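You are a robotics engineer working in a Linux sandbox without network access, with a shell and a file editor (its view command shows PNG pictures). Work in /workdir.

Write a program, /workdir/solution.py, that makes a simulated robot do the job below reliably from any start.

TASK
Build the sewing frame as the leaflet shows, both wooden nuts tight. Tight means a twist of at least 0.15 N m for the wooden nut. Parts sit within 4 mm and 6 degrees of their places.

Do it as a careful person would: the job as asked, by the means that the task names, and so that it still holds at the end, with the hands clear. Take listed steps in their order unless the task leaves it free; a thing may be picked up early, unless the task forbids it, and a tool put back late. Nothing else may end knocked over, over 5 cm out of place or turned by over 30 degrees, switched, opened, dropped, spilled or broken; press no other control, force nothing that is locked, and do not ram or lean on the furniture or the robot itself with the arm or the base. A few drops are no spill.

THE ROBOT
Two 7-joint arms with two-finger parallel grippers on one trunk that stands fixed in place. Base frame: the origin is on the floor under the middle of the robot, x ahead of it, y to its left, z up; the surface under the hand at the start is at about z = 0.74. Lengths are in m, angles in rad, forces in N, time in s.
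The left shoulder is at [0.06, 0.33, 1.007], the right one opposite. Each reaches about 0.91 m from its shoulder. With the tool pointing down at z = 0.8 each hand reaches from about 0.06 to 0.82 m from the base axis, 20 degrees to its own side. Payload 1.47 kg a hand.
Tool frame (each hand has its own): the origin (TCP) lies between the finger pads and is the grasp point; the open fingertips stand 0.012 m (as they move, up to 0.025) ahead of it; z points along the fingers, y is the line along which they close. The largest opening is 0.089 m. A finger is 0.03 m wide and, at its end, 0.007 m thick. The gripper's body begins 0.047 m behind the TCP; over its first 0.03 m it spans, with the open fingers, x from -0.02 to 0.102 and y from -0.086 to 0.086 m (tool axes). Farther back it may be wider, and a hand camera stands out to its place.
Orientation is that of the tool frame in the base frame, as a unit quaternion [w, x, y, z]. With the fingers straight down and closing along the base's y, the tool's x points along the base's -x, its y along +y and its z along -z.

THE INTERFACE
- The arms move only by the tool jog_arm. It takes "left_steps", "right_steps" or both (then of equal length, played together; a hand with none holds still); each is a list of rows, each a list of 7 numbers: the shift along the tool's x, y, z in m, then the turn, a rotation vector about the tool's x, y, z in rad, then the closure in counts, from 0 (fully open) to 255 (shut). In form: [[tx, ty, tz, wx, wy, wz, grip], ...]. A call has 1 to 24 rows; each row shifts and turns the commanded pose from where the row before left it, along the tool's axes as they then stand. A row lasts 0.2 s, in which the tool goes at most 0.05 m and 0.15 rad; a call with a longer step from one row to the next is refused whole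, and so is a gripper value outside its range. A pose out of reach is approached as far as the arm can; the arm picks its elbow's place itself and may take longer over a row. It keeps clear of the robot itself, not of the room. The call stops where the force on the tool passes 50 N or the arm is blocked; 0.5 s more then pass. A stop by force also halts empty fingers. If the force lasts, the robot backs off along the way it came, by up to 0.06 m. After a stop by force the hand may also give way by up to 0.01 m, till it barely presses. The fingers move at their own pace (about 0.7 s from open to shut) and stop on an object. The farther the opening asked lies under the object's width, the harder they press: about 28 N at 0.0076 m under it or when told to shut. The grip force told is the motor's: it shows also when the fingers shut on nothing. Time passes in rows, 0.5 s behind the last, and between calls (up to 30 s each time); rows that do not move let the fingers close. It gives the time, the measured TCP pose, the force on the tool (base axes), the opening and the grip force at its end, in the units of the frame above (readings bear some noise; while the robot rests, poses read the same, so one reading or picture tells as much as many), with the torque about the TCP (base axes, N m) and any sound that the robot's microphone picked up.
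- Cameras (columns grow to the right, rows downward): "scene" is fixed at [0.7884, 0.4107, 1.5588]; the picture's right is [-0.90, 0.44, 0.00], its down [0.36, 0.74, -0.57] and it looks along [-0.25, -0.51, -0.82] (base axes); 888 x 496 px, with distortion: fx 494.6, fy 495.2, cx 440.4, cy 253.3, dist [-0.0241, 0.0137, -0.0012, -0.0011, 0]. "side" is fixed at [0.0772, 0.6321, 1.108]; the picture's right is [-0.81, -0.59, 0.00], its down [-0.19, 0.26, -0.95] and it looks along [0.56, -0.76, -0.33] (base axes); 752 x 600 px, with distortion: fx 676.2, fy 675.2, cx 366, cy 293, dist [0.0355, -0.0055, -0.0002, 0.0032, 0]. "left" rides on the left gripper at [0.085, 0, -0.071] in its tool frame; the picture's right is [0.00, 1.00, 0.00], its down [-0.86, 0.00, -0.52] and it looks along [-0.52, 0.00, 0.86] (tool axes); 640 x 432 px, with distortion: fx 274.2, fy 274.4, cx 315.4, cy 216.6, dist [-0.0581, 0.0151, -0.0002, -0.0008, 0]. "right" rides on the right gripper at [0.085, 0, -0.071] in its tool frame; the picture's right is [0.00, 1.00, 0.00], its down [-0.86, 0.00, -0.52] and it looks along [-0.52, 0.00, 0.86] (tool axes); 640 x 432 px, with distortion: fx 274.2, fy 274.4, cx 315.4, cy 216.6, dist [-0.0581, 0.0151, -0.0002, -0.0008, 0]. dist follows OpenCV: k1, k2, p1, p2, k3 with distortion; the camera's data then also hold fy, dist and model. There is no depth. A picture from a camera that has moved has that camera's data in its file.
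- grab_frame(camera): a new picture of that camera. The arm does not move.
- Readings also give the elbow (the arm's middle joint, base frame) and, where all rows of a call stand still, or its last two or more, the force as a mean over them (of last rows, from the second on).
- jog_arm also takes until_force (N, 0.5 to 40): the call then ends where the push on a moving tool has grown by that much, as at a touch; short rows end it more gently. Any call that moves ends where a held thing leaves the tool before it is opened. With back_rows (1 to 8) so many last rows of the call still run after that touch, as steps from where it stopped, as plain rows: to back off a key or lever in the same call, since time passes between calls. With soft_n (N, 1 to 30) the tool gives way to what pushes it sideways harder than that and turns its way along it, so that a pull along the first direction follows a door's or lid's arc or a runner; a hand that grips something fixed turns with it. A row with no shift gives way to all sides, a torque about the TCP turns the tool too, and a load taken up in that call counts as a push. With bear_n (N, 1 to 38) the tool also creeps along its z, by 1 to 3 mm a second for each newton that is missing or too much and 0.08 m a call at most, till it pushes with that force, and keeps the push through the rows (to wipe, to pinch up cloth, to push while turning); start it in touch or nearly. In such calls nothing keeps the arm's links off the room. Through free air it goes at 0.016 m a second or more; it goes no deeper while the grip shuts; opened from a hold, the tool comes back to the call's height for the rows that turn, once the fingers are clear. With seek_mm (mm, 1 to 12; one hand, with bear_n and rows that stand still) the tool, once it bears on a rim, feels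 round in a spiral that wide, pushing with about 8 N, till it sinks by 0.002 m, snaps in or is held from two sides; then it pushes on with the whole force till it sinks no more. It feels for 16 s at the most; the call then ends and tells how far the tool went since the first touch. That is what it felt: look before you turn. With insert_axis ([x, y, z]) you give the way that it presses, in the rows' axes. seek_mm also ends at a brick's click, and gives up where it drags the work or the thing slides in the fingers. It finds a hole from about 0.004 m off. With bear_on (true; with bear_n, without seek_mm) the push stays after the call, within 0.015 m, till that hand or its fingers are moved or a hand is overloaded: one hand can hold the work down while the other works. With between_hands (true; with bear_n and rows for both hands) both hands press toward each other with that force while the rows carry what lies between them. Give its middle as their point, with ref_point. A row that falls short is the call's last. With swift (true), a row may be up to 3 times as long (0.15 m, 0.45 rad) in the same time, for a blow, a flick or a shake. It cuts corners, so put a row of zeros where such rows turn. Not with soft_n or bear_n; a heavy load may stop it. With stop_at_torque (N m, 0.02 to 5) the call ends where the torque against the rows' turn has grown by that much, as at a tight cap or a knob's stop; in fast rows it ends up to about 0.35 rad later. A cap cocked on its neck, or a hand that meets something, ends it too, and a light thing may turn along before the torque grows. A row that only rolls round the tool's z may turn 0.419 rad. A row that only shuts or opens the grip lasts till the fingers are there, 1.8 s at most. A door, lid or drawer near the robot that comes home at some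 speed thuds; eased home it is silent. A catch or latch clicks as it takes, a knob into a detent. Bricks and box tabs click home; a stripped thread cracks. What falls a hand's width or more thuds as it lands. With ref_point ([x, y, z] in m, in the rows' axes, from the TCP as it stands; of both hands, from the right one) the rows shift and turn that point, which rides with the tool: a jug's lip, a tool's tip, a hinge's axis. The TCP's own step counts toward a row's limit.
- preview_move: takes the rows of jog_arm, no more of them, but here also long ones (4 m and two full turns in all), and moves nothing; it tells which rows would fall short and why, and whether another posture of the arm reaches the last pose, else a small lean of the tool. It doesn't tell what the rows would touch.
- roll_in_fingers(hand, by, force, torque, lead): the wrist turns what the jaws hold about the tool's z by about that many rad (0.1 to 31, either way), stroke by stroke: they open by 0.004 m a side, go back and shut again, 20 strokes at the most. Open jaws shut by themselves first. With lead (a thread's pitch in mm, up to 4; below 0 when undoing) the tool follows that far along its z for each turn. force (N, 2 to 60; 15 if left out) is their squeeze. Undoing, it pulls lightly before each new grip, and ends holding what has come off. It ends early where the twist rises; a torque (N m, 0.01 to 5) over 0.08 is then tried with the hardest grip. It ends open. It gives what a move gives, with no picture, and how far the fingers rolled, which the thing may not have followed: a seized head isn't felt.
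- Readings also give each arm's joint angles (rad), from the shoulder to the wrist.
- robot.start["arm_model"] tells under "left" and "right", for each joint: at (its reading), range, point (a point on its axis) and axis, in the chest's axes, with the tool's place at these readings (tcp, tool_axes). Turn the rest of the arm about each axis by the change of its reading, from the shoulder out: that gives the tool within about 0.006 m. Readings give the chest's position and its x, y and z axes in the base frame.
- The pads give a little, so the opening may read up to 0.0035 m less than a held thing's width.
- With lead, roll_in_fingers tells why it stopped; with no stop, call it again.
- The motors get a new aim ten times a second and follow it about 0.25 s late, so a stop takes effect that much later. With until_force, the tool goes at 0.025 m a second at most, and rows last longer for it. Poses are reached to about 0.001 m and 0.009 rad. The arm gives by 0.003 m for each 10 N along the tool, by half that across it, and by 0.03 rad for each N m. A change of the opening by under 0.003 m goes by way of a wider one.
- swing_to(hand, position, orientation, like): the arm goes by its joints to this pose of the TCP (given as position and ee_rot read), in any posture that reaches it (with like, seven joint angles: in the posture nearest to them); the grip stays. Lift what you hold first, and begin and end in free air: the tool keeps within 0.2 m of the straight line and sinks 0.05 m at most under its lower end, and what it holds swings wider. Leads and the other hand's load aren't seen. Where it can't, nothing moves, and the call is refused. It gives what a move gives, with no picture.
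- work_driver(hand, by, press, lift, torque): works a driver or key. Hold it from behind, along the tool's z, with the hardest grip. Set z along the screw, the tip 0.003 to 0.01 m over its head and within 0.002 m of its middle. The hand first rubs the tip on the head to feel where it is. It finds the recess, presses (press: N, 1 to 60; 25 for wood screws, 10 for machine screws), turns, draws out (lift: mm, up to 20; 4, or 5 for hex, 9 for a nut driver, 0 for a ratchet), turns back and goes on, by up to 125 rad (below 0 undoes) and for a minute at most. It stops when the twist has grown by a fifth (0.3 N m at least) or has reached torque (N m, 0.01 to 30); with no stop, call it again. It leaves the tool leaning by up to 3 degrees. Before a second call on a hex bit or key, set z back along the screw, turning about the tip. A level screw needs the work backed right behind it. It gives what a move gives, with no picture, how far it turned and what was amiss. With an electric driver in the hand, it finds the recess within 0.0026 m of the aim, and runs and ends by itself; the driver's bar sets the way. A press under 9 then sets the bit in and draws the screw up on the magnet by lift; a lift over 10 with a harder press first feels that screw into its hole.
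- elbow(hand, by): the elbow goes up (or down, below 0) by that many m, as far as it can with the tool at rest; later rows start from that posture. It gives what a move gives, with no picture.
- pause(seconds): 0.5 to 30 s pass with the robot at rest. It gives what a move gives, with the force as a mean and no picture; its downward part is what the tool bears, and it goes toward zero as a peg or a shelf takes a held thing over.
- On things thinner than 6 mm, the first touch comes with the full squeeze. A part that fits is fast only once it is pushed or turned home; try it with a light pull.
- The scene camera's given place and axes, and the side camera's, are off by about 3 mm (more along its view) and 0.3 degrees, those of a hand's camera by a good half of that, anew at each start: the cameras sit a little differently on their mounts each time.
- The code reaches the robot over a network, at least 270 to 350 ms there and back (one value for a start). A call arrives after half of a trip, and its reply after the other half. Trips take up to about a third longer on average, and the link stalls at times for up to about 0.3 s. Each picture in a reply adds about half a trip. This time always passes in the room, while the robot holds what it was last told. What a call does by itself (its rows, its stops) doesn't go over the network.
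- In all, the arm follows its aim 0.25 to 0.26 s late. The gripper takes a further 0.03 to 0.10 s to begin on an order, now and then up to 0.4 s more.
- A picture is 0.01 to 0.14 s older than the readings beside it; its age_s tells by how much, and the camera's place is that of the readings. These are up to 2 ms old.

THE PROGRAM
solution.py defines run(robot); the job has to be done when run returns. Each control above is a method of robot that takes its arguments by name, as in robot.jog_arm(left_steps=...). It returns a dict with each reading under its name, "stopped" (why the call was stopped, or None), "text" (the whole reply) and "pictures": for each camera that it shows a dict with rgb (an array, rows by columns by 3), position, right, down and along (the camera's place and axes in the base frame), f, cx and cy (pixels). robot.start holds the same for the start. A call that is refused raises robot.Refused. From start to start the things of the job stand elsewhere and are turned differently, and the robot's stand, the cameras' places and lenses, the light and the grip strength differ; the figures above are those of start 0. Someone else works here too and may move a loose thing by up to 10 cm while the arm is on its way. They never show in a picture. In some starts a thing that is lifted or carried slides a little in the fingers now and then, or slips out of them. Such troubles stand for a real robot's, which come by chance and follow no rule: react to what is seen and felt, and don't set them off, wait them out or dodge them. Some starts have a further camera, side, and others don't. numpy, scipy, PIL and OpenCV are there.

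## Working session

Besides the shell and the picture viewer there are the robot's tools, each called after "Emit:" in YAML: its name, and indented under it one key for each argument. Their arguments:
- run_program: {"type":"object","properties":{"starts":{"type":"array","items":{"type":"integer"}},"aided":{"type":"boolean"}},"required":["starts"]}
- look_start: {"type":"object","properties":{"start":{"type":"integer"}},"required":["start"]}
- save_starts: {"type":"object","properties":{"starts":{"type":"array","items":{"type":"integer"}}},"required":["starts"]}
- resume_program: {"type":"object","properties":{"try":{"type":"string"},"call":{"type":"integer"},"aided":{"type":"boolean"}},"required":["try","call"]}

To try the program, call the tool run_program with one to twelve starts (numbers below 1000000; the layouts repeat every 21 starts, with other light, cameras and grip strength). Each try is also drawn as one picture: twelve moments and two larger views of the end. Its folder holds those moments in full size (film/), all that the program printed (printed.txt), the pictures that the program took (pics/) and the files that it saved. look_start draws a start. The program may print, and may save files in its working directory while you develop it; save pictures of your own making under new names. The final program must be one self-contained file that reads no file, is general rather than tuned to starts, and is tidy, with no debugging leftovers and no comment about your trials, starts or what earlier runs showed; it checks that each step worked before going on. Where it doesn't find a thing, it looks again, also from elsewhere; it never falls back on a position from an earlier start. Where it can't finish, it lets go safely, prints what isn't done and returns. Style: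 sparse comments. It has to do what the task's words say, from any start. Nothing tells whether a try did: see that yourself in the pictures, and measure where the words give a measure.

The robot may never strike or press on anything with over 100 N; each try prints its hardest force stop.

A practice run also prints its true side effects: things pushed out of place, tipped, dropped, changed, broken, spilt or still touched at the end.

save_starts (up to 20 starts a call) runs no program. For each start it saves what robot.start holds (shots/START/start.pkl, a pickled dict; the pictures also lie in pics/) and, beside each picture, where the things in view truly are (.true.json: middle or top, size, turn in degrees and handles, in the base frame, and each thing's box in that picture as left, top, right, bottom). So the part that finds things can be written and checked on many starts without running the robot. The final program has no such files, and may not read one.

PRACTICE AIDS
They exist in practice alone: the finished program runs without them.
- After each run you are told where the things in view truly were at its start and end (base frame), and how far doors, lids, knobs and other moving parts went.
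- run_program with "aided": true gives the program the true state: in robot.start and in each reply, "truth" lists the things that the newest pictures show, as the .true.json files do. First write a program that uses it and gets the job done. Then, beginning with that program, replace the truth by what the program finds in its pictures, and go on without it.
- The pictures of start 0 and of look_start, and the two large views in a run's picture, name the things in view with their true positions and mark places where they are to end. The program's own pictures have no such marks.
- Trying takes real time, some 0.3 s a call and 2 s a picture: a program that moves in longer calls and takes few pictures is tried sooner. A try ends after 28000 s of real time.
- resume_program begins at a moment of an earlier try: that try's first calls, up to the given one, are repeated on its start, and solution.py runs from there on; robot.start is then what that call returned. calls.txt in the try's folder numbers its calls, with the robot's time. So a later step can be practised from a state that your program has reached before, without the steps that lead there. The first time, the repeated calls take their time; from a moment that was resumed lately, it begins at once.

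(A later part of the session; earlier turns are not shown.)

```bash
cd /workdir; cat src/a_geom.py src/b_fit.py
```

```text
"""Builds the sewing frame: gate strip, keys, uprights, crossbar, nuts, cord pegs.

The parts are found with the hand cameras by fitting their models to picture edges.
Grips and paths are searched in a collision model of the arms and the table.
"""
import functools
import itertools
from collections import namedtuple

import cv2
import numpy as np
from scipy import linalg, ndimage, optimize, spatial
from scipy.spatial.transform import Rotation

MM = 0.001
TABLE = 0.74
STANDING = 0.7
HANDS = ("left", "right")
CHANCE = np.random.default_rng(0)
X, Y, Z = np.eye(3)


# ---------------------------------------------------------------- poses

def unit(v):
    return v / (np.linalg.norm(v, axis=-1, keepdims=True) + 1e-12)


def rotation(vector):
    return Rotation.from_rotvec(vector).as_matrix()


def rotvec(matrix):
    return Rotation.from_matrix(matrix).as_rotvec()


def pose(position=(0, 0, 0), axes=None):
    T = np.eye(4)
    T[:3, 3] = position
    if axes is not None:
        T[:3, :3] = axes
    return T


def level(x, y, z, yaw=0.0):
    return pose((x, y, z), rotation(Z * yaw))


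def inverse(T):
    return pose(-T[:3, :3].T @ T[:3, 3], T[:3, :3].T)


def carry(T, points):
    return points @ T[:3, :3].T + T[:3, 3]


def shifted(T, shift):
    return pose(T[:3, 3] + shift, T[:3, :3])


def backed(T, distance=0.06):
    return shifted(T, -distance * T[:3, 2])


def twisted(T, twist, pivot):
    turn = rotation(twist[3:])
    return pose(pivot + turn @ (T[:3, 3] - pivot) + twist[:3], turn @ T[:3, :3])


def yaw_of(T):
    return np.arctan2(T[1, 0], T[0, 0])


def lean_of(T):
    return np.arccos(np.clip(T[2, 2], -1, 1))


def wrap(angle, period=2 * np.pi):
    return (angle + period / 2) % period - period / 2


def tool_axes(yaw, lean=0.0, roll=0.0):
    """Fingers down, the camera toward yaw; lean swings the fingertips that way."""
    return rotation(Z * yaw) @ rotation(-Y * lean) @ rotation(X * roll) @ np.diag([1.0, -1, -1])


# ---------------------------------------------------------------- part models (mm)

FACETS = 20


def ring(radius, z, x=0.0, y=0.0, sides=FACETS):
    a = 2 * np.pi * np.arange(sides) / sides
    return np.c_[x + radius * np.cos(a), y + radius * np.sin(a), np.full(sides, z)] * MM


def oblong(length, width, z, x=0.0, y=0.0):
    signs = np.array([[1, 1], [-1, 1], [-1, -1], [1, -1]]) / 2
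    return np.c_[signs * [length, width] + [x, y], np.full(4, z)] * MM


def box(length, width, low, high, x=0.0, y=0.0):
    return oblong(length, width, low, x, y), oblong(length, width, high, x, y)


def lathe(*profile):
    return [(ring(*a), ring(*b)) for a, b in zip(profile, profile[1:]) if a[1] != b[1]]


class Shape:
    """Convex solids, each between two rings of corners, and the rims of holes in the top."""

    def __init__(self, solids, holes=(), spacing=2.0):
        self.solids = solids
        self.holes = holes
        self.corners = np.vstack([np.vstack(s) for s in solids])
        self.middle = (self.corners.min(0) + self.corners.max(0)) / 2
        self.size = np.ptp(self.corners, axis=0)
        self.planes = np.zeros((len(solids), max(len(low) for low, _ in solids) + 2, 4))
        edges = []
        for k, (low, high) in enumerate(solids):
            sides = unit(np.cross(np.roll(low, -1, 0) - low, high - low))
            normals = np.vstack([sides, -Z, Z])
            offsets = np.einsum("ij,ij->i", normals, np.vstack([low, low[0], high[0]]))
            self.planes[k] = np.resize(np.c_[normals, offsets], self.planes.shape[1:])
            for i, side in enumerate(sides):
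                edges += [(low[i - 1], low[i], sides[i - 1], -Z, 0), (high[i - 1], high[i], sides[i - 1], Z, 1),
                          (low[i], high[i], sides[i - 1], side, int(len(low) < FACETS))]
        edges += [(rim[i - 1], rim[i], Z, Z, 2) for rim in holes for i in range(len(rim))]
        rows = []
        for a, b, one, other, crease in edges:
            n = max(1, round(np.linalg.norm(b - a) / (spacing * MM)))
            rows += [np.r_[a + (b - a) * (i + 0.5) / n, unit(b - a), one, other, crease] for i in range(n)]
        self.edges = np.array(rows)


SOCKETS = [(-115, -22), (115, -22)]
KEY_SLOTS = [(-55, -10), (0, -10), (55, -10)]
GATE_SLOT = (0, -45)
PEG_HOLES = [(-55, 0), (0, 0), (55, 0)]
STUD_HOLES = [(-115, 0), (115, 0)]

SHAPES = {
    "bed": Shape([box(280, 130, 0, 30)],
                 [oblong(161.5, 15.5, 30, *GATE_SLOT)] + [oblong(19.5, 19.5, 30, *p) for p in SOCKETS]
                 + [oblong(27.5, 6.5, 30, *p) for p in KEY_SLOTS], 5),
    "crossbar": Shape([box(274, 30, 0, 16)],
                      [ring(6.7, 16, *p, 12) for p in STUD_HOLES] + [ring(4.5, 16, *p, 12) for p in PEG_HOLES], 4),
    "peg block": Shape([box(52, 270, 0, 34)], [ring(5.2, 34, 0, y, 10) for y in (22, 66, 110)], 5),
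    "upright block": Shape([box(60, 140, 0, 30)], [oblong(20, 20, 30, 0, y) for y in (-40, 40)], 5),
    "book": Shape([box(52, 74, 0, 18)], spacing=4),
    "leaflet": Shape([(oblong(420, 2, 0, 0, -95), oblong(420, 2, 265, 0, 95))], spacing=8),
    "strip": Shape([box(160, 14, 0, 22)], spacing=3),
    "key": Shape([box(26, 5, 18, 38), box(8, 5, 0, 18, -9), box(8, 5, 0, 18, 9)], spacing=1),
    "nut": Shape([(ring(20, 0, sides=8), ring(20, 14, sides=8))], [ring(6.3, 14)], 1.5),
    "peg": Shape(lathe((2.6, 0), (4, 3), (4, 26), (8, 26), (8, 42), (5, 46)), spacing=1.5),
    "tenon": Shape([box(17.3, 17.3, 1, 22)] + lathe((13.7, 22), (13.7, 30)), spacing=1),
    "stud": Shape(lathe((5.3, -10), (5.3, 15), (4.6, 18)), spacing=1),
    "upright": Shape([box(17.5, 17.5, 0, 22)] + lathe((13.8, 22), (13.8, 30), (10.8, 35), (10.8, 130), (14.8, 136),
                                                      (14.8, 142), (5.3, 142), (5.3, 173), (4.6, 176))),
}


class Part:
    def __init__(self, kind, T, shape=None):
        self.kind = kind
        self.T = T
        self.shape = shape or SHAPES[kind]
        self.seat = None
        self.merit = 0.0
        self.studied = False

    @property
    def middle(self):
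        return carry(self.T, self.shape.middle)

    @property
    def lying(self):
        return self.T[2, 2] < STANDING

    @property
    def rolls(self):
        return self.lying and self.kind in ("peg", "upright")

    @property
    def big(self):
        return self.shape.size.max() > 0.1

    def flipped(self):
        return Part(self.kind, twisted(self.T, np.r_[0, 0, 0, np.pi * self.T[:3, 0]], self.middle))

    def planes(self):
        normals = self.shape.planes[..., :3] @ self.T[:3, :3].T
        return normals, self.shape.planes[..., 3] + normals @ self.T[:3, 3]

    def distance(self, points):
        """Distance of points from the surface (a lower bound near corners), below 0 inside."""
        normals, offsets = self.planes()
        return (points @ normals.reshape(-1, 3).T - offsets.ravel()).reshape(
            *points.shape[:-1], *offsets.shape).max(-1).min(-1)

    def hides(self, eye, points, grow):
        normals, offsets = self.planes()
        room = offsets + grow - normals @ eye
        pace = ((points - eye) @ normals.reshape(-1, 3).T).reshape(-1, *offsets.shape)
        t = room / np.where(np.abs(pace) < 1e-12, 1e-12, pace)
        enter = np.where(pace < 0, t, 0).max(-1)
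        leave = np.where(pace >= 0, t, 1).min(-1)
        return (enter < np.minimum(leave, 1)).any(-1)


def fingertip(gap):
    """How far the fingertips stand ahead of the TCP."""
    return np.sqrt(0.055 ** 2 - (gap / 2 - 0.009) ** 2) - 0.030


def finger_shape(gap):
    tip, half = fingertip(gap) / MM, gap / 2 / MM
    solids = [box(50, 110, -100, -44)]
    for s in (-1, 1):
        solids += [box(31, 6, tip - 38, tip, 0, s * (half + 3)),
                   (oblong(20, 16, tip - 38, 0, s * (half + 8)), oblong(18, 13, tip - 10, 0, s * (half + 6.5))),
                   (oblong(30, 40 + half / 2, tip - 72, 0, s * (20 + half * 0.75)),
                    oblong(30, 20, tip - 38, 0, s * (half + 11)))]
    return Shape(solids, spacing=100)


# ---------------------------------------------------------------- pictures and edge fitting

# Against the table's grey: ranges of log(R/G), log(G/B), redness beyond yellowness, and log brightness.
BEECH = [((0.09, 0.32), (0.2, 0.9), (-0.05, 0.14), (-0.6, 9))]
RED = [((0.28, 9), (0.1, 9), (0.22, 9), (-1.4, 9))]
IVORY = [((0.0, 0.13), (0.11, 0.32), (-0.06, 0.04), (-0.2, 9)), ((0.05, 0.14), (0.22, 0.46), (-0.07, 0.02), (-0.9, -0.4))]
COLOURS = {"bed": BEECH, "crossbar": BEECH, "peg block": BEECH, "upright block": BEECH, "strip": RED, "nut": RED,
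           "peg": IVORY, "book": IVORY,
           "upright": [((0.28, 0.65), (0.35, 1.6), (-0.1, 0.24), (-1.8, -0.25))],
           "key": [((0.08, 0.5), (0.4, 9), (-9, -0.06), (-1.5, 9))]}


def alike(kind, parts):
    """The parts that a part of this kind hardly stands out against."""
    return [part for part in parts if kind in COLOURS and COLOURS.get(part.kind) is COLOURS[kind]]


class View:
    """A picture with its camera. Hand cameras share a mount correction that calibrate() learns."""

    def __init__(self, picture, mount, fingers=None):
        self.rgb = picture["rgb"].astype(np.float32)
        axes = Rotation.from_matrix(np.c_[picture["right"], picture["down"], picture["along"]]).as_matrix()
        self.given = pose(picture["position"], axes)
        self.focal = np.array([picture["f"], picture.get("fy", picture["f"])])
        self.centre = np.array([picture["cx"], picture["cy"]])
        self.lens = np.asarray(picture.get("dist", np.zeros(5)), float)
        self.mount = mount
        self.fingers = fingers
        r, g, b = cv2.split(cv2.GaussianBlur(self.rgb, (0, 0), 0.7))
        self.features = cv2.merge([0.3 * r + 0.5 * g + 0.2 * b, 1.3 * (r - b), 1.3 * (r - 2 * g + b)])
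        self.tones = np.log(cv2.merge([(r + 8) / (g + 8), (g + 8) / (b + 8), g + 8]))
        self.tones -= self.table_tone().astype(np.float32)

    def table_tone(self):
        x, y = np.mgrid[0.2:0.9:0.005, -0.4:0.4:0.005]
        pixels = self.project(np.stack([x, y, np.full_like(x, TABLE)], -1))
        tones = self.sample(self.tones, pixels)[self.inside(pixels)]
        tones = tones[(tones[:, 0] < 0.23) & (tones[:, 1] < 0.22) & (tones[:, 2] > 4.1)]
        if len(tones) < 40:
            return np.array([0.08, 0.07, 4.9])
        grey = np.percentile(tones, 40, axis=0)
        for width in (0.06, 0.04):
            away = np.linalg.norm(tones[:, :2] - grey[:2], axis=1)
            grey = np.median(tones[away <= max(width, away.min())], axis=0)
        return grey

    def match(self, kind, points):
        """How well the picture's colour at the points fits a kind of part, from 0 to 1."""
        red, yellow, light = np.moveaxis(self.sample(self.tones, self.project(points)), -1, 0)
        values, soft = np.stack([red, yellow, red - 0.35 * yellow, light], -1)[..., None, :], (0.05, 0.06, 0.06, 0.3)
        low, high = np.moveaxis(np.float32(COLOURS[kind]), -1, 0)
        return np.clip(1 + np.minimum(values - low, high - values) / np.float32(soft), 0, 1).prod(-1).max(-1)

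    @property
    def T(self):
        return self.given @ self.mount

    @property
    def eye(self):
        return self.T[:3, 3]

    def project(self, points):
        T = self.T
        local = (points - T[:3, 3]) @ T[:3, :3]
        flat = np.clip(local[..., :2] / np.maximum(local[..., 2:], 1e-3), -2.5, 2.5)
        x, y = flat[..., 0], flat[..., 1]
        k1, k2, p1, p2, k3 = self.lens
        rr = x * x + y * y
        gain = 1 + rr * (k1 + rr * (k2 + rr * k3))
        bent = np.stack([x * gain + 2 * p1 * x * y + p2 * (rr + 2 * x * x),
                         y * gain + p1 * (rr + 2 * y * y) + 2 * p2 * x * y], -1)
        return np.where(local[..., 2:] > 0.01, bent * self.focal + self.centre, -1e3)

    def inside(self, pixels, border=3):
        size = np.array(self.rgb.shape[1::-1])
        return ((pixels > border) & (pixels < size - 1 - border)).all(-1)

    def sample(self, image, pixels):
        flat = pixels.reshape(-1, pixels.shape[-2], 2).astype(np.float32)
        values = cv2.remap(image, flat, None, cv2.INTER_LINEAR, borderMode=cv2.BORDER_REPLICATE)
        return values.reshape(pixels.shape[:-1] + image.shape[2:])

    def sees(self, points, covers, grow=1.5 * MM):
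        seen = self.inside(self.project(points))
        for cover in [*covers, *([self.fingers] if self.fingers else [])]:
            if seen.any() and self.near_rays(cover, points[seen]):
                seen[seen] = ~cover.hides(self.eye, points[seen], grow)
        return seen

    def against(self, points, parts):
        """Which of the points show with one of the parts behind them."""
        return ~self.sees(points + 0.25 * unit(points - self.eye), parts, 0)

    def near_rays(self, part, points):
        rays, to = points - self.eye, part.middle - self.eye
        t = np.clip(rays @ to / (rays * rays).sum(1), 0, 1)
        return np.linalg.norm(rays * t[:, None] - to, axis=1).min() < np.linalg.norm(part.shape.size) / 2 + 3 * MM


class Edges:
    """The edges of a part that a view should show, and the picture's contrast across them."""
    STEP = 0.5

    def __init__(self, view, part, covers, reach):
        self.view, self.part = view, part
        table, R = part.shape.edges, part.T[:3, :3]
        points = carry(part.T, table[:, :3])
        sight = unit(view.eye - points)
        one, other = (((table[:, k:k + 3] @ R.T) * sight).sum(1) for k in (6, 9))
        outline = (one > 0) != (other > 0)
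        sliver = (table[:, 11] < -0.9) & (one < 0.15) & (other < 0)
        keep = (outline & ~sliver) | ((table[:, 12] > 0) & (other > 0.1) & (one > np.where(table[:, 11] > 0.9, 0, 0.1)))
        keep[keep] = ~part.hides(view.eye, points[keep], -0.15 * MM)
        covers = [cover for cover in covers if cover is not part]
        keep[keep] = view.sees(points[keep], covers)
        self.outline, self.rim = outline[keep], table[keep, 12] == 2
        points, along = points[keep], table[keep, 3:6] @ R.T
        self.pixels = view.project(points)
        tangent = view.project(points + along * MM) - self.pixels
        spacing = np.linalg.norm(tangent, axis=1)
        tangent = unit(tangent)
        self.normal = tangent[:, ::-1] * [1, -1]
        self.weight = np.where(self.outline, 1.0, np.where(self.rim, 0.7, 0.4)) * np.minimum(spacing, 1)
        if part.kind == "crossbar":
            self.weight[self.outline & view.against(points, alike(part.kind, covers))] *= 0.3
        self.offsets = np.arange(-reach, reach + 0.1, self.STEP)
        self.points = points
        if not len(points):
            self.contrast = np.zeros((0, len(self.offsets)))
            return
        line = np.arange(-reach - 1, reach + 1.1, self.STEP)
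        grid = self.pixels[:, None] + line[:, None] * self.normal[:, None]
        left, centre, right = (view.sample(view.features, grid + k * tangent[:, None]) for k in (-1.2, 0, 1.2))
        profile = (left + centre + right) / 3
        across = np.linalg.norm(profile[:, 4:] - profile[:, :-4], axis=-1)
        astray = np.linalg.norm(left - right, axis=-1)[:, 2:-2] / 1.2
        scale = np.maximum(profile[..., 0].max(1, keepdims=True), 60)
        self.contrast = np.maximum(across - 0.5 * astray, 0) / scale

    def slopes(self, moves, pivot):
        """Pixels across each edge for a unit of each twist."""
        flows = moves[:, None, :3] + np.cross(moves[:, None, 3:], self.points - pivot)
        return (((self.view.project(self.points + 1e-4 * flows) - self.pixels) * self.normal).sum(-1) / 1e-4).T

    def nearest(self, sigma):
        """Offset to the likeliest picture edge, and how much it is worth."""
        c = self.contrast
        peak = np.zeros_like(c, bool)
        peak[:, 1:-1] = (c[:, 1:-1] >= c[:, :-2]) & (c[:, 1:-1] > c[:, 2:])
        merit = peak * c * np.exp(-0.5 * (self.offsets / sigma) ** 2)
        rows, best = np.arange(len(c)), np.clip(merit.argmax(1), 1, len(self.offsets) - 2)
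        a, b, d = (c[rows, best + k] for k in (-1, 0, 1))
        offset = self.offsets[best] + self.STEP * np.clip(0.5 * (a - d) / (a - 2 * b + d - 1e-9), -1, 1)
        return offset, peak[rows, best] * b * b / (b * b + 0.04 ** 2)


def moves(shifts=(), turns=()):
    """Twists that a fit may use: (direction, likely error) pairs of shifts and of turns."""
    return np.array([np.r_[d * s, 0, 0, 0] for d, s in shifts] + [np.r_[0, 0, 0, d * s] for d, s in turns])


def on_table(shift, turn=0.0):
    return moves([(X, shift), (Y, shift)], [(Z, turn)] if turn else [])


def askew(part, lift):
    x, y = part.T[:3, :2].T
    return np.vstack([moves([(Z, lift)], [(y, 0.1), (x, 0.06)]), on_table(1.5 * MM, 0.01)])


def snap(part, views, covers, freedom, pivot):
    """Tries all poses within the first three twists and takes the one with most edge contrast."""
    freedom = freedom[:3]
    probes = [Edges(v, part, covers, 1) for v in views]
    reaches = [np.abs(e.slopes(freedom, pivot)).max(0, initial=0) for e in probes]
    steps = np.clip(np.ceil(np.max(reaches, 0) / 1.2), 1, 14 if len(freedom) > 2 else 40).astype(int)
    grid = np.array(list(itertools.product(*[np.linspace(-1, 1, 2 * n + 1) for n in steps])), np.float32)
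    score = np.zeros(len(grid))
    for view, reach in zip(views, reaches):
        e = Edges(view, part, covers, int(min(reach.sum() + 2, 70)))
        pick = slice(None, None, 1 + len(e.points) // 250)
        if len(e.points):
            merit = ndimage.maximum_filter1d(e.contrast[pick] / (e.contrast[pick] + 0.1), 3)
            merit = (merit - merit.mean(1, keepdims=True)) * e.weight[pick, None] * pick.step
            at = (e.slopes(freedom, pivot)[pick].astype(np.float32) @ grid.T - e.offsets[0]) / e.STEP
            at = np.clip(np.rint(at).astype(np.int32), 0, merit.shape[1] - 1)
            score += np.take_along_axis(merit, at, 1).sum(0)
    score -= 0.04 * max(score.max(), 1) * (grid ** 2).sum(1)
    part.T = twisted(part.T, grid[score.argmax()] @ freedom, pivot)


def fit(part, views, covers, freedom, pivot=None):
    """Moves a part onto its picture edges. Returns the share of them that was met, in the worst direction."""
    pivot = part.middle if pivot is None else pivot
    snap(part, views, covers, freedom, pivot)
    total, prior = np.zeros(len(freedom)), 4 * np.eye(len(freedom))
    for sigma in (2.5, 1.8, 1.3, 1.0, 1.0):
        A, b, met, due = prior, -prior @ total, prior, prior
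        for view in views:
            e = Edges(view, part, covers, 5)
            offset, worth = e.nearest(1.5 * sigma)
            weight = e.weight * worth / (1 + (offset / (0.7 * sigma)) ** 2) ** 2
            J = e.slopes(freedom, pivot)
            A, b = A + J.T @ (J * weight[:, None]), b + J.T @ (weight * offset)
            telling = J.T * e.weight * (e.outline | e.rim)
            met, due = met + telling * worth * (np.abs(offset) < 1.5) @ J, due + telling @ J
        step = np.linalg.solve(A, b)
        total += step
        part.T = twisted(part.T, step @ freedom, pivot)
    return linalg.eigvalsh(met, due)[0]


def calibrate(parts, views, covers):
    """Fits level parts and the mounts of the cameras that saw them, all at once."""
    mounts = list({id(v.mount): v.mount for v in views}.values())
    errors = np.array([2 * MM, 2 * MM, 4 * MM] + [0.004] * 3)
    freedom = on_table(0.02, 0.1)
    size = 6 * len(mounts) + 3 * len(parts)
    for sigma in (3.0, 2.5, 2.0, 1.5, 1.2, 1.0, 1.0):
        A, b = np.eye(size) * 4, np.zeros(size)
        for m, mount in enumerate(mounts):
            b[6 * m:6 * m + 6] = -4 * np.r_[mount[:3, 3], rotvec(mount[:3, :3])] / errors
        for view, (k, part) in itertools.product(views, enumerate(parts)):
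            e = Edges(view, part, covers, 7)
            offset, worth = e.nearest(1.5 * sigma)
            weight = e.weight * worth / (1 + (offset / (0.7 * sigma)) ** 2) ** 2
            axes = view.T[:3, :3].T
            m = next(i for i, mount in enumerate(mounts) if mount is view.mount)
            J = np.zeros((len(offset), size))
            J[:, 6 * m:6 * m + 6] = -e.slopes(moves(zip(axes, errors[:3]), zip(axes, errors[3:])), view.eye)
            J[:, 6 * len(mounts) + 3 * k:][:, :3] = e.slopes(freedom, part.middle)
            A, b = A + J.T @ (J * weight[:, None]), b + J.T @ (weight * offset)
        step = np.linalg.solve(A, b)
        for m, mount in enumerate(mounts):
            change = step[6 * m:6 * m + 6] * errors
            mount[:] = mount @ pose(change[:3], rotation(change[3:]))
        for k, part in enumerate(parts):
            part.T = twisted(part.T, step[6 * len(mounts) + 3 * k:][:3] @ freedom, part.middle)
```

```bash
cd /workdir; cat src/c_find.py src/d_arm.py
```

```text
# ---------------------------------------------------------------- finding parts

LIKELY, SURE = 0.36, 0.55
ROUND = ("nut", "upright", "peg")
LONG = ("strip", "crossbar")
REVERSIBLE = ("nut", *LONG)
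LYING = {"peg": Y * 1.45, "upright": Y * np.pi / 2, "key": X * np.pi / 2, "strip": X * np.pi / 2,
         "crossbar": X * np.pi / 2}


def resting(kind, lying, floor):
    """The part's pose on a surface, with its middle over the origin."""
    shape = SHAPES[kind]
    R = rotation(LYING[kind] if lying else np.zeros(3))
    return pose(np.r_[-(R @ shape.middle)[:2], floor - (shape.corners @ R[2]).min()], R)


def colour_spots(kind, rest, views, known, area, count):
    """Poses over an area where the pictures show the part's colour, with other colours around it."""
    part, pitch = Part(kind, rest), 3 * MM
    x, y = np.mgrid[area[0, 0]:area[1, 0]:pitch, area[0, 1]:area[1, 1]:pitch]
    corners = carry(rest, part.shape.corners)
    heights = corners[:, 2].min() + np.ptp(corners[:, 2]) * np.array([0.35, 0.65, 0.87])
    maps, covers = [], [p for p in known if p.kind != "upright" and p.shape.size.max() > 0.12]
    for z in heights:
        points = np.stack([x, y, np.full_like(x, z)], -1)
        coarse = points[::2, ::2]
        seen = [np.kron(v.sees(coarse.reshape(-1, 3), covers, 0).reshape(coarse.shape[:2]), np.ones((2, 2)))
                [:len(x), :x.shape[1]] for v in views]
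        maps.append(np.float32(sum(v.match(kind, points) * s for v, s in zip(views, seen)) / (sum(seen) + 0.4)))
    radius = np.linalg.norm(corners[:, :2], axis=1).max()
    period = 2 * np.pi if lean_of(rest) > 1 else np.pi * (kind not in ROUND)
    yaws = np.arange(0, period + 1e-9, min(0.4, 0.008 / radius))
    reach = int(radius / pitch) + 4
    u, v = np.mgrid[-reach:reach + 1, -reach:reach + 1] * pitch
    sections = [np.float32(part.distance(np.stack([u, v, np.full_like(u, z)], -1)) < pitch / 3) for z in heights]
    kernels = []
    for inside in sections:
        around = cv2.dilate(inside, np.ones((7, 7))) - cv2.dilate(inside, np.ones((3, 3)))
        kernels.append((inside / max(inside.sum(), 1) - 0.6 * around / max(around.sum(), 1)) / len(heights))
    best, turn = np.full(x.shape, -1.0), np.zeros(x.shape)
    for yaw in yaws:
        warp = cv2.getRotationMatrix2D((reach, reach), np.degrees(yaw), 1)
        score = sum(cv2.filter2D(m, -1, cv2.warpAffine(k, warp, k.shape), borderType=cv2.BORDER_CONSTANT)
                    for m, k in zip(maps, kernels))
        best, turn = np.maximum(best, score), np.where(score > best, yaw, turn)
    peaks = np.argwhere((best == ndimage.maximum_filter(best, 7)) & (best > 0.12))
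    peaks = sorted(map(tuple, peaks), key=lambda at: -best[at])
    return [level(x[at], y[at], 0, turn[at]) @ rest for at in peaks[:count]]


def core_points(part):
    return carry(part.T, np.vstack([0.7 * (a[::max(1, len(a) // 4)] * (1 - t) + b[::max(1, len(a) // 4)] * t)
                                    + 0.3 * (a.mean(0) * (1 - t) + b.mean(0) * t)
                                    for a, b in part.shape.solids for t in (0.3, 0.6, 0.85)]))


def likeness(part, views, covers):
    """How well the views bear the part out (0 to 1), and in about how many views it shows."""
    tally, shown, points = np.zeros((3, 2)), 0.0, core_points(part)
    for view in views:
        e = Edges(view, part, covers, 3)
        offset, worth = e.nearest(1.5)
        hits = np.c_[e.weight * worth * (np.abs(offset) < 1.3), e.weight]
        tally[:2] += hits[e.outline].sum(0), hits[e.rim].sum(0)
        seen = view.sees(points, [c for c in covers if c is not part])
        if seen.any() and part.kind in COLOURS:
            tally[2] += view.match(part.kind, points[seen]).sum(), seen.sum()
        shown += seen.mean()
    outline = tally[0, 0] / max(tally[0, 1], 8)
    holes, colour = (tally[1:, 0] + 1e-6) / (tally[1:, 1] + 1e-6)
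    return outline * (0.6 + 0.4 * holes) * (0.4 + 0.6 * colour), shown


def settle(part, views, covers, shift):
    """Fits a part that rests on something."""
    turn = min(0.45, 2 * shift / part.shape.size.max() + 0.02)
    standing = not part.lying
    fit(part, views, covers, on_table(shift, 0 if standing and part.kind == "peg" else turn))
    if not standing and len(views) > 1:
        across = unit(np.cross(part.T[:3, part.shape.size.argmax()], Z))
        for _ in range(2):
            fit(part, views, covers, moves([(Z, shift), (across, shift)], [(across, 2 * turn)]))
            fit(part, views, covers, on_table(shift / 2, turn / 2))
    elif part.kind == "peg" and len(views) > 1 and any(c.distance(part.middle) < 0.012 for c in covers if c is not part):
        fit(part, views, covers, moves([(X, 0.005), (Y, 0.005), (Z, 0.01)], [(X, 0.06), (Y, 0.06)]))


def colour_volume(part, views, covers):
    """A function that tells how well the views agree on the part's colour at points around it."""
    reach = part.shape.size.max() / 2 + 0.025
    pitch = reach / 32
    corner = part.middle - reach
    points = corner + pitch * np.moveaxis(np.indices((65, 65, 65)), 0, -1)
    seen = [view.inside(view.project(points)) for view in views]
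    volume = (sum(view.match(part.kind, points) * s for view, s in zip(views, seen)) / (sum(seen) + 0.2)) ** 2
    for cover in covers:
        if cover.shape.holes:
            inside = (np.abs(carry(inverse(cover.T), points) - cover.shape.middle) < cover.shape.size / 2).all(-1)
            volume[inside] = 0.3 if part.kind != "crossbar" else -0.3
    volume[points[..., 2] < TABLE] = -1
    volume = ndimage.gaussian_filter(volume, 0.7)
    return lambda at: ndimage.map_coordinates(volume, np.moveaxis((at - corner) / pitch, -1, 0), order=1)


def tumble(part, views, covers, pinch=None):
    """The pose of a part that may lie any way up, fitted into the volume of its colour and then to edges."""
    shape, volume = part.shape, colour_volume(part, views, covers)
    body = (CHANCE.random((600, 3)) - 0.5) * shape.size
    body = body[Part(part.kind, pose(-shape.middle)).distance(body) < 0][:100]
    turns = Rotation.random(4000, random_state=CHANCE).as_matrix()[None]
    middles = part.middle + CHANCE.normal(size=(1, 4000, 3)) * (0.005 + 0.05 * shape.size.max())
    for step in 0.8 ** np.arange(14):
        scores = volume(body @ turns.swapaxes(-1, -2) + middles[..., None, :]).mean(-1)
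        best = (0, np.argsort(-scores[0])[:40]) if step == 1 else (np.arange(40), scores.argmax(1))
        noise = CHANCE.normal(size=(40, 30, 6)) * step * (np.arange(30) > 0)[:, None]
        spin = 0.5 * np.minimum(1, 0.03 / (shape.size.sum() - shape.size))
        turns = turns[best][:, None] @ rotation((noise[..., 3:] * spin).reshape(-1, 3)).reshape(40, 30, 3, 3)
        middles = middles[best][:, None] + noise[..., :3] * 0.006
    trials = []
    for k in np.argsort(-scores[best]):
        trial = Part(part.kind, pose(middles[k, 0], turns[k, 0]) @ pose(-shape.middle))
        if len(trials) < 10 and all((other.distance(core_points(trial)) > 0).mean() > 0.05 for other in trials):
            trials.append(trial)
    trials += [trial.flipped() for trial in trials[:4]]
    for trial in trials:
        for scale in (1, 0.5):
            freedom = moves([(axis, 0.005 * scale) for axis in np.eye(3)], zip(trial.T[:3, :3].T, spin * scale))
            fit(trial, views, covers, freedom)
            fit(trial, views, covers, freedom[::-1])
        merit, shown = likeness(trial, views, covers)
        trial.merit = merit * min(1, shown) * (0.5 + 0.5 * volume(carry(trial.T, body + shape.middle)).mean())
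    if pinch is not None:
        held_at = carry(inverse(part.T), pinch)
        trials = [t for t in trials if t.distance(pinch) < 5 * MM and np.linalg.norm(carry(t.T, held_at) - pinch) < 0.025]
    best = max((t for t in trials if not overlaps(t, covers)), key=lambda trial: trial.merit, default=part)
    return (best.flipped() if part.kind in REVERSIBLE and best.T[2, 2] < 0 else best).T


def overlaps(part, others):
    points = core_points(part)
    return any((other.distance(points) < -MM).mean() > 0.6 or other.distance(part.middle) < -2 * MM for other in others)


def find(kind, count, views, known, area, rests):
    """Up to count further parts of a kind, the likeliest first. rests holds (lying, floor) pairs."""
    found = []
    for lying, floor in rests:
        spots = colour_spots(kind, resting(kind, lying, floor), views, known, area, 25)
        fresh = (T for T in spots if not overlaps(Part(kind, T), known + [p for p in found if p.merit > SURE]))
        for T in itertools.islice(fresh, 3 * count + 3):
            twins = [Part(kind, T)]
            if kind in ("bed", "peg block") or (lying and kind in ("peg", "upright", "key")):
                twins.append(Part(kind, twisted(T, np.r_[0, 0, 0, Z * np.pi], twins[0].middle)))
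            for twin in twins:
                settle(twin, views, known, 7 * MM + 0.08 * twin.shape.size[2] * (not lying))
                merit, shown = likeness(twin, views, known)
                twin.merit = merit * min(1, 0.55 + 0.25 * shown)
            ranked, found = sorted(found + twins, key=lambda part: -part.merit), []
            for part in ranked:
                if part.merit > LIKELY and not overlaps(part, known + found):
                    found.append(part)
            if len(found) >= count and found[count - 1].merit > SURE:
                return found[:count]
    return found[:count]


def find_leaflet(views, known, bed):
    """The leaflet stands behind the work and faces the robot."""
    candidates = []
    for dx, dy in itertools.product((0.21, 0.26, 0.31), (-0.12, -0.06, 0, 0.06, 0.12)):
        part = Part("leaflet", level(bed.middle[0] + dx, bed.middle[1] + dy, TABLE, -np.pi / 2))
        for shift in (0.035, 0.008):
            fit(part, views, known, on_table(shift, 2 * shift))
        part.merit = likeness(part, views, known)[0]
        candidates.append(part)
    return max(candidates, key=lambda part: part.merit)


# ---------------------------------------------------------------- arms, free room and paths

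def way_poses(ways):
    """A way point is x, y, z, the tool's tilt about x and y, and the yaw toward its camera."""
    ways = np.reshape(ways, (-1, 6))
    T = np.tile(np.eye(4), (len(ways), 1, 1))
    T[:, :3, :3] = rotation(ways[:, 3:] * [1, 1, 0]) @ rotation(ways[:, 3:] * Z) @ np.diag([1.0, -1, -1])
    T[:, :3, 3] = ways[:, :3]
    return T


@functools.lru_cache(64)
def hand_balls(gap):
    tip, half = fingertip(gap) / MM, gap / 2 / MM
    balls = [(90, 0, -78, 20), (62, 0, -100, 17), (-47, 0, -97, 27), (0, 0, -120, 47), (0, 0, -175, 48)]
    for s in (-1, 1):
        balls += [(x, s * (half + 3.5), tip - z, 4.1) for x in (-11, 0, 11) for z in (4, 14, 26)]
        balls += [(x, s * (half + 9.7), tip - z, 5) for x in (-5, 5) for z in (14, 22)]
        balls += [(0, s * (half + 7), tip - 42, 16), (0, s * (half + 24), tip - 60, 18), (0, s * 22, -80, 33)]
    return np.array(balls) * MM


def part_balls(part, T):
    size = part.shape.size
    long = size.argmax()
    radius = np.linalg.norm(np.delete(size, long)) / 2
    span = max(size[long] / 2 - radius / 2, 0)
    along = np.linspace(-span, span, 2 + int(1.2 * span / radius))
    centres = carry(T, part.shape.middle + along[:, None] * np.eye(3)[long])
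    return np.c_[centres, np.full(len(along), radius)]


def block_of(part):
    if part.kind == "leaflet":
        return part.T @ pose((0, 0.04, 0.105), rotation(X * 0.945)), np.array([0.22, 0.175, 0.06])
    return part.T @ pose(part.shape.middle), part.shape.size / 2


def block_between(low, high):
    return pose(np.add(low, high) / 2), np.subtract(high, low) / 2


def clearance(centres, radii, blocks):
    """Free room between each set of balls and each block."""
    points = np.ascontiguousarray(centres.reshape(-1, 3).T, np.float32)
    room = np.empty((len(centres), len(blocks)))
    for k, (T, half) in enumerate(blocks):
        back = inverse(T).astype(np.float32)
        out = np.maximum(np.abs(back[:3, :3] @ points + back[:3, 3:]) - half[:, None].astype(np.float32), 0)
        room[:, k] = (np.sqrt((out * out).sum(0)).reshape(len(centres), -1) - radii).min(1)
    return room


class Arm:
    """Kinematics of an arm that keeps its elbow up, and the search for its paths."""
    LINKS = np.array([(1, 3, 0.0, 75), (1, 3, 0.25, 80), (1, 3, 0.5, 75), (1, 3, 1.0, 90), (3, 5, 0.3, 80),
                      (3, 5, 0.55, 70), (3, 5, 0.8, 60), (3, 5, 1.0, 65), (5, 6, 0.7, 60)])

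    def __init__(self, name, start):
        model = start["arm_model"][name]
        chest = pose(start["chest position"], np.array(start["chest axes"]).T)
        self.rest, self.limits = np.array(model["at"]), np.array(model["range"])
        self.pivots = carry(chest, np.array(model["point"]))
        self.axes = unit(np.array(model["axis"]) @ chest[:3, :3].T)
        self.tool = chest @ pose(model["tcp"], np.array(model["tool_axes"]).T)
        self.shoulder = self.pivots[1]
        self.span = np.linalg.norm(self.pivots[[1, 5]] - self.pivots[3], axis=1).sum()

    def chain(self, q):
        R, shift, pivots, axes = np.tile(np.eye(3), (len(q), 1, 1)), 0, [], []
        for i in range(7):
            pivots.append(R @ self.pivots[i] + shift)
            axes.append(R @ self.axes[i])
            R = R @ rotation((q[:, i] - self.rest[i])[:, None] * self.axes[i])
            shift = pivots[-1] - R @ self.pivots[i]
        return R @ self.tool[:3, 3] + shift, R @ self.tool[:3, :3], np.stack(pivots, 1), np.stack(axes, 1)

    def bearing(self, points):
        return np.arctan2(points[..., 1] - self.shoulder[1], points[..., 0] - self.shoulder[0])

    def ways(self, poses):
        z, x = poses[:, :3, 2], poses[:, :3, 0]
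        tilt = unit(np.cross(z, Z)) * np.arccos(np.clip(-z[:, 2:], -1, 1))
        x = Rotation.from_rotvec(-tilt).apply(x)
        bearing = self.bearing(poses[:, :3, 3] - 0.2 * z)
        return np.c_[poses[:, :3, 3], tilt[:, :2], bearing + wrap(np.arctan2(x[:, 1], x[:, 0]) - bearing)]

    def joints(self, poses):
        bearing = self.bearing(poses[:, :3, 3] - 0.2 * poses[:, :3, 2])
        q = np.tile([0, 0.1, 0, 1.6, 0, 1.2, 0], (len(poses), 1))
        q[:, 0], q[:, 6] = bearing * self.axes[0, 2], self.ways(poses)[:, 5] - bearing
        q[:, 6] *= -self.axes[6] @ self.tool[:3, 2]
        miss, busy = np.ones(len(q)), np.arange(len(q))
        for _ in range(14):
            tcp, R, pivots, axes = self.chain(q[busy])
            error = np.c_[poses[busy, :3, 3] - tcp, 0.3 * rotvec(poses[busy, :3, :3] @ R.transpose(0, 2, 1))]
            miss[busy] = np.linalg.norm(error, axis=1)
            J = np.concatenate([np.cross(axes, tcp[:, None] - pivots), 0.3 * axes], 2)
            J[:, 2] = 0
            step = (J @ np.linalg.solve(J.transpose(0, 2, 1) @ J + 1e-4 * np.eye(6), error[..., None]))[..., 0]
            q[busy] += step / np.maximum(1, 2 * np.abs(step).max(1, keepdims=True))
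            busy = busy[miss[busy] > 2 * MM]
            if not len(busy):
                break
        return q, miss

    def link_balls(self, pivots):
        a, b = self.LINKS[:, :2].astype(int).T
        return pivots[:, a] + (pivots[:, b] - pivots[:, a]) * self.LINKS[:, 2:3], self.LINKS[:, 3] * MM

    def blocks(self, q, T, gap):
        """The arm and its hand as obstacles for the other arm."""
        centres, radii = self.link_balls(self.chain(q[None])[2])
        pieces = [block_between((-0.075, -0.06, -0.23), (0.11, 0.06, -0.05)),
                  block_between((-0.02, -gap / 2 - 0.045, -0.07), (0.02, gap / 2 + 0.045, 0.026))]
        return ([block_between(c - 0.85 * r, c + 0.85 * r) for c, r in zip(centres[0], radii)]
                + [(T @ piece, half) for piece, half in pieces])

    def judge(self, poses, balls, blocks):
        """For each pose the joints' strain (100 or more where it can't be held) and the room to each block."""
        q, miss = self.joints(poses)
        pivots = self.chain(q)[2]
        wrist = pivots[:, 5] - self.shoulder
        reach, out = np.linalg.norm(wrist, axis=1), np.linalg.norm(wrist[:, :2], axis=1)
        slack = np.minimum(q - self.limits[:, 0], self.limits[:, 1] - q).min(1)
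        used = np.stack([(reach - self.span + 0.05) / 0.044, (0.24 - reach) / 0.07, (0.16 - out) / 0.09,
                         (0.35 - slack) / 0.27, (np.abs(q[:, 6]) - 1.5) / 1.1, (0.55 - q[:, 5]) / 0.35,
                         (np.abs(q[:, 4]) - 0.9) / 0.6])
        excess = np.maximum(used.max(0) - 1, 0) + np.maximum(miss / (3 * MM) - 1, 0) / 10
        strain = (np.clip(used, 0, 1) ** 2).sum(0) + 100 * (excess > 0) + 100 * excess
        centres, radii = self.link_balls(pivots)
        hand = (poses[:, :3, :3] @ balls[:, :3].T).transpose(0, 2, 1) + poses[:, None, :3, 3]
        return strain, clearance(np.concatenate([hand, centres], 1), np.r_[balls[:, 3], radii], blocks)

    def trace(self, paths, count):
        """Evenly spaced way points along each path of corners."""
        legs = np.diff(paths, axis=1)
        marks = np.cumsum(np.linalg.norm(legs * [1, 1, 1, 0.25, 0.25, 0.12], axis=-1) + 1e-6, 1)
        ways = [[np.interp(np.linspace(0, m[-1], count), np.r_[0, m], column) for column in path.T]
                for path, m in zip(paths, marks)]
        return np.transpose(ways, (0, 2, 1)), marks[:, -1]

    def price(self, paths, count, balls, blocks, risk):
        ways, length = self.trace(paths, count)
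        strain, room = self.judge(way_poses(ways), balls, blocks)
        strain, room = strain.reshape(-1, count), room.min(1).reshape(-1, count)
        gone = np.linspace(0, 1, count) * length[:, None]
        need = np.minimum(np.minimum(room[:, :1] + 0.2 * gone, room[:, -1:] + 0.2 * gone[:, ::-1]) - 1.5 * MM, 0.014)
        strain = np.where(gone < 0.08, np.minimum(strain, np.where(strain[:, :1] >= 100, 1, np.inf)), strain)
        faults = (room < need) * (1 + 30 * (need - room)) + (strain >= 100) * strain / 100
        discomfort = 6 * np.exp(-np.maximum(room, 0) / 0.018) + 0.7 * np.minimum(strain, 2) + risk(ways)
        return length * (1 + discomfort.mean(1)) + 10 * faults.any(1) + 20 * faults.mean(1), ways, room

    def path(self, start, goal, balls, blocks, risk):
        """Poses, one for each row, from start to goal; None where no free path is found."""
        a, b = self.ways(np.array([start, goal]))
        top = max(a[2], b[2])
        paths = [[a, a + (b - a) * t + np.r_[0, 0, up * (top - a[2]) + h, 0, 0, 0],
                  b + (a - b) * t + np.r_[0, 0, up * (top - b[2]) + h, 0, 0, 0], b]
                 for t, up, h in [(0.3, 0, 0)] + [(t, 1, h) for t in (0, 0.2) for h in (0, 0.04, 0.09, 0.15, 0.22)]]
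        paths, spread = np.array(paths), np.array([0.08, 0.08, 0.06, 0.25, 0.25, 0.3])
        count = 12 + int(np.linalg.norm(b[:3] - a[:3]) / 0.025) + int(abs(b[5] - a[5]) / 0.2)
        for attempt in range(12):
            prices = self.price(paths, count, balls, blocks, risk)[0]
            best = paths[np.argsort(prices)[:5]]
            price, ways, room = self.price(best[:1], 4 * count, balls, blocks, risk)
            length = self.trace(best[:1], 2)[1][0]
            if price[0] < 10 and (attempt > 2 or price[0] < 1.7 * length + 0.25):
                return self.rows(ways[0], room[0])
            count += 6 * (prices.min() < 10 <= price[0])
            paths = np.repeat(best, 8, 0)
            noise = CHANCE.normal(size=(40, 2, 6)) + CHANCE.normal(size=(40, 1, 6))
            paths[:, 1:3] += noise * spread * CHANCE.choice([0.15, 0.4, 1.0], (40, 1, 1))
            paths[::8] = best
        return None

    @staticmethod
    def rows(ways, room):
        steps = np.diff(ways, axis=0)
        turn = np.linalg.norm(steps[:, 3:5], axis=1) + np.abs(steps[:, 5])
        shift = np.linalg.norm(steps[:, :3], axis=1)
        effort = np.maximum(np.maximum(shift / 0.04, turn / 0.13), (shift + 0.1 * turn) / np.maximum(room[1:], 0.015))
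        marks = np.r_[0, np.cumsum(effort + 1e-6)]
        ends = np.linspace(0, marks[-1], int(marks[-1]) + 2)[1:]
        return way_poses(np.transpose([np.interp(ends, marks, column) for column in ways.T]))
```

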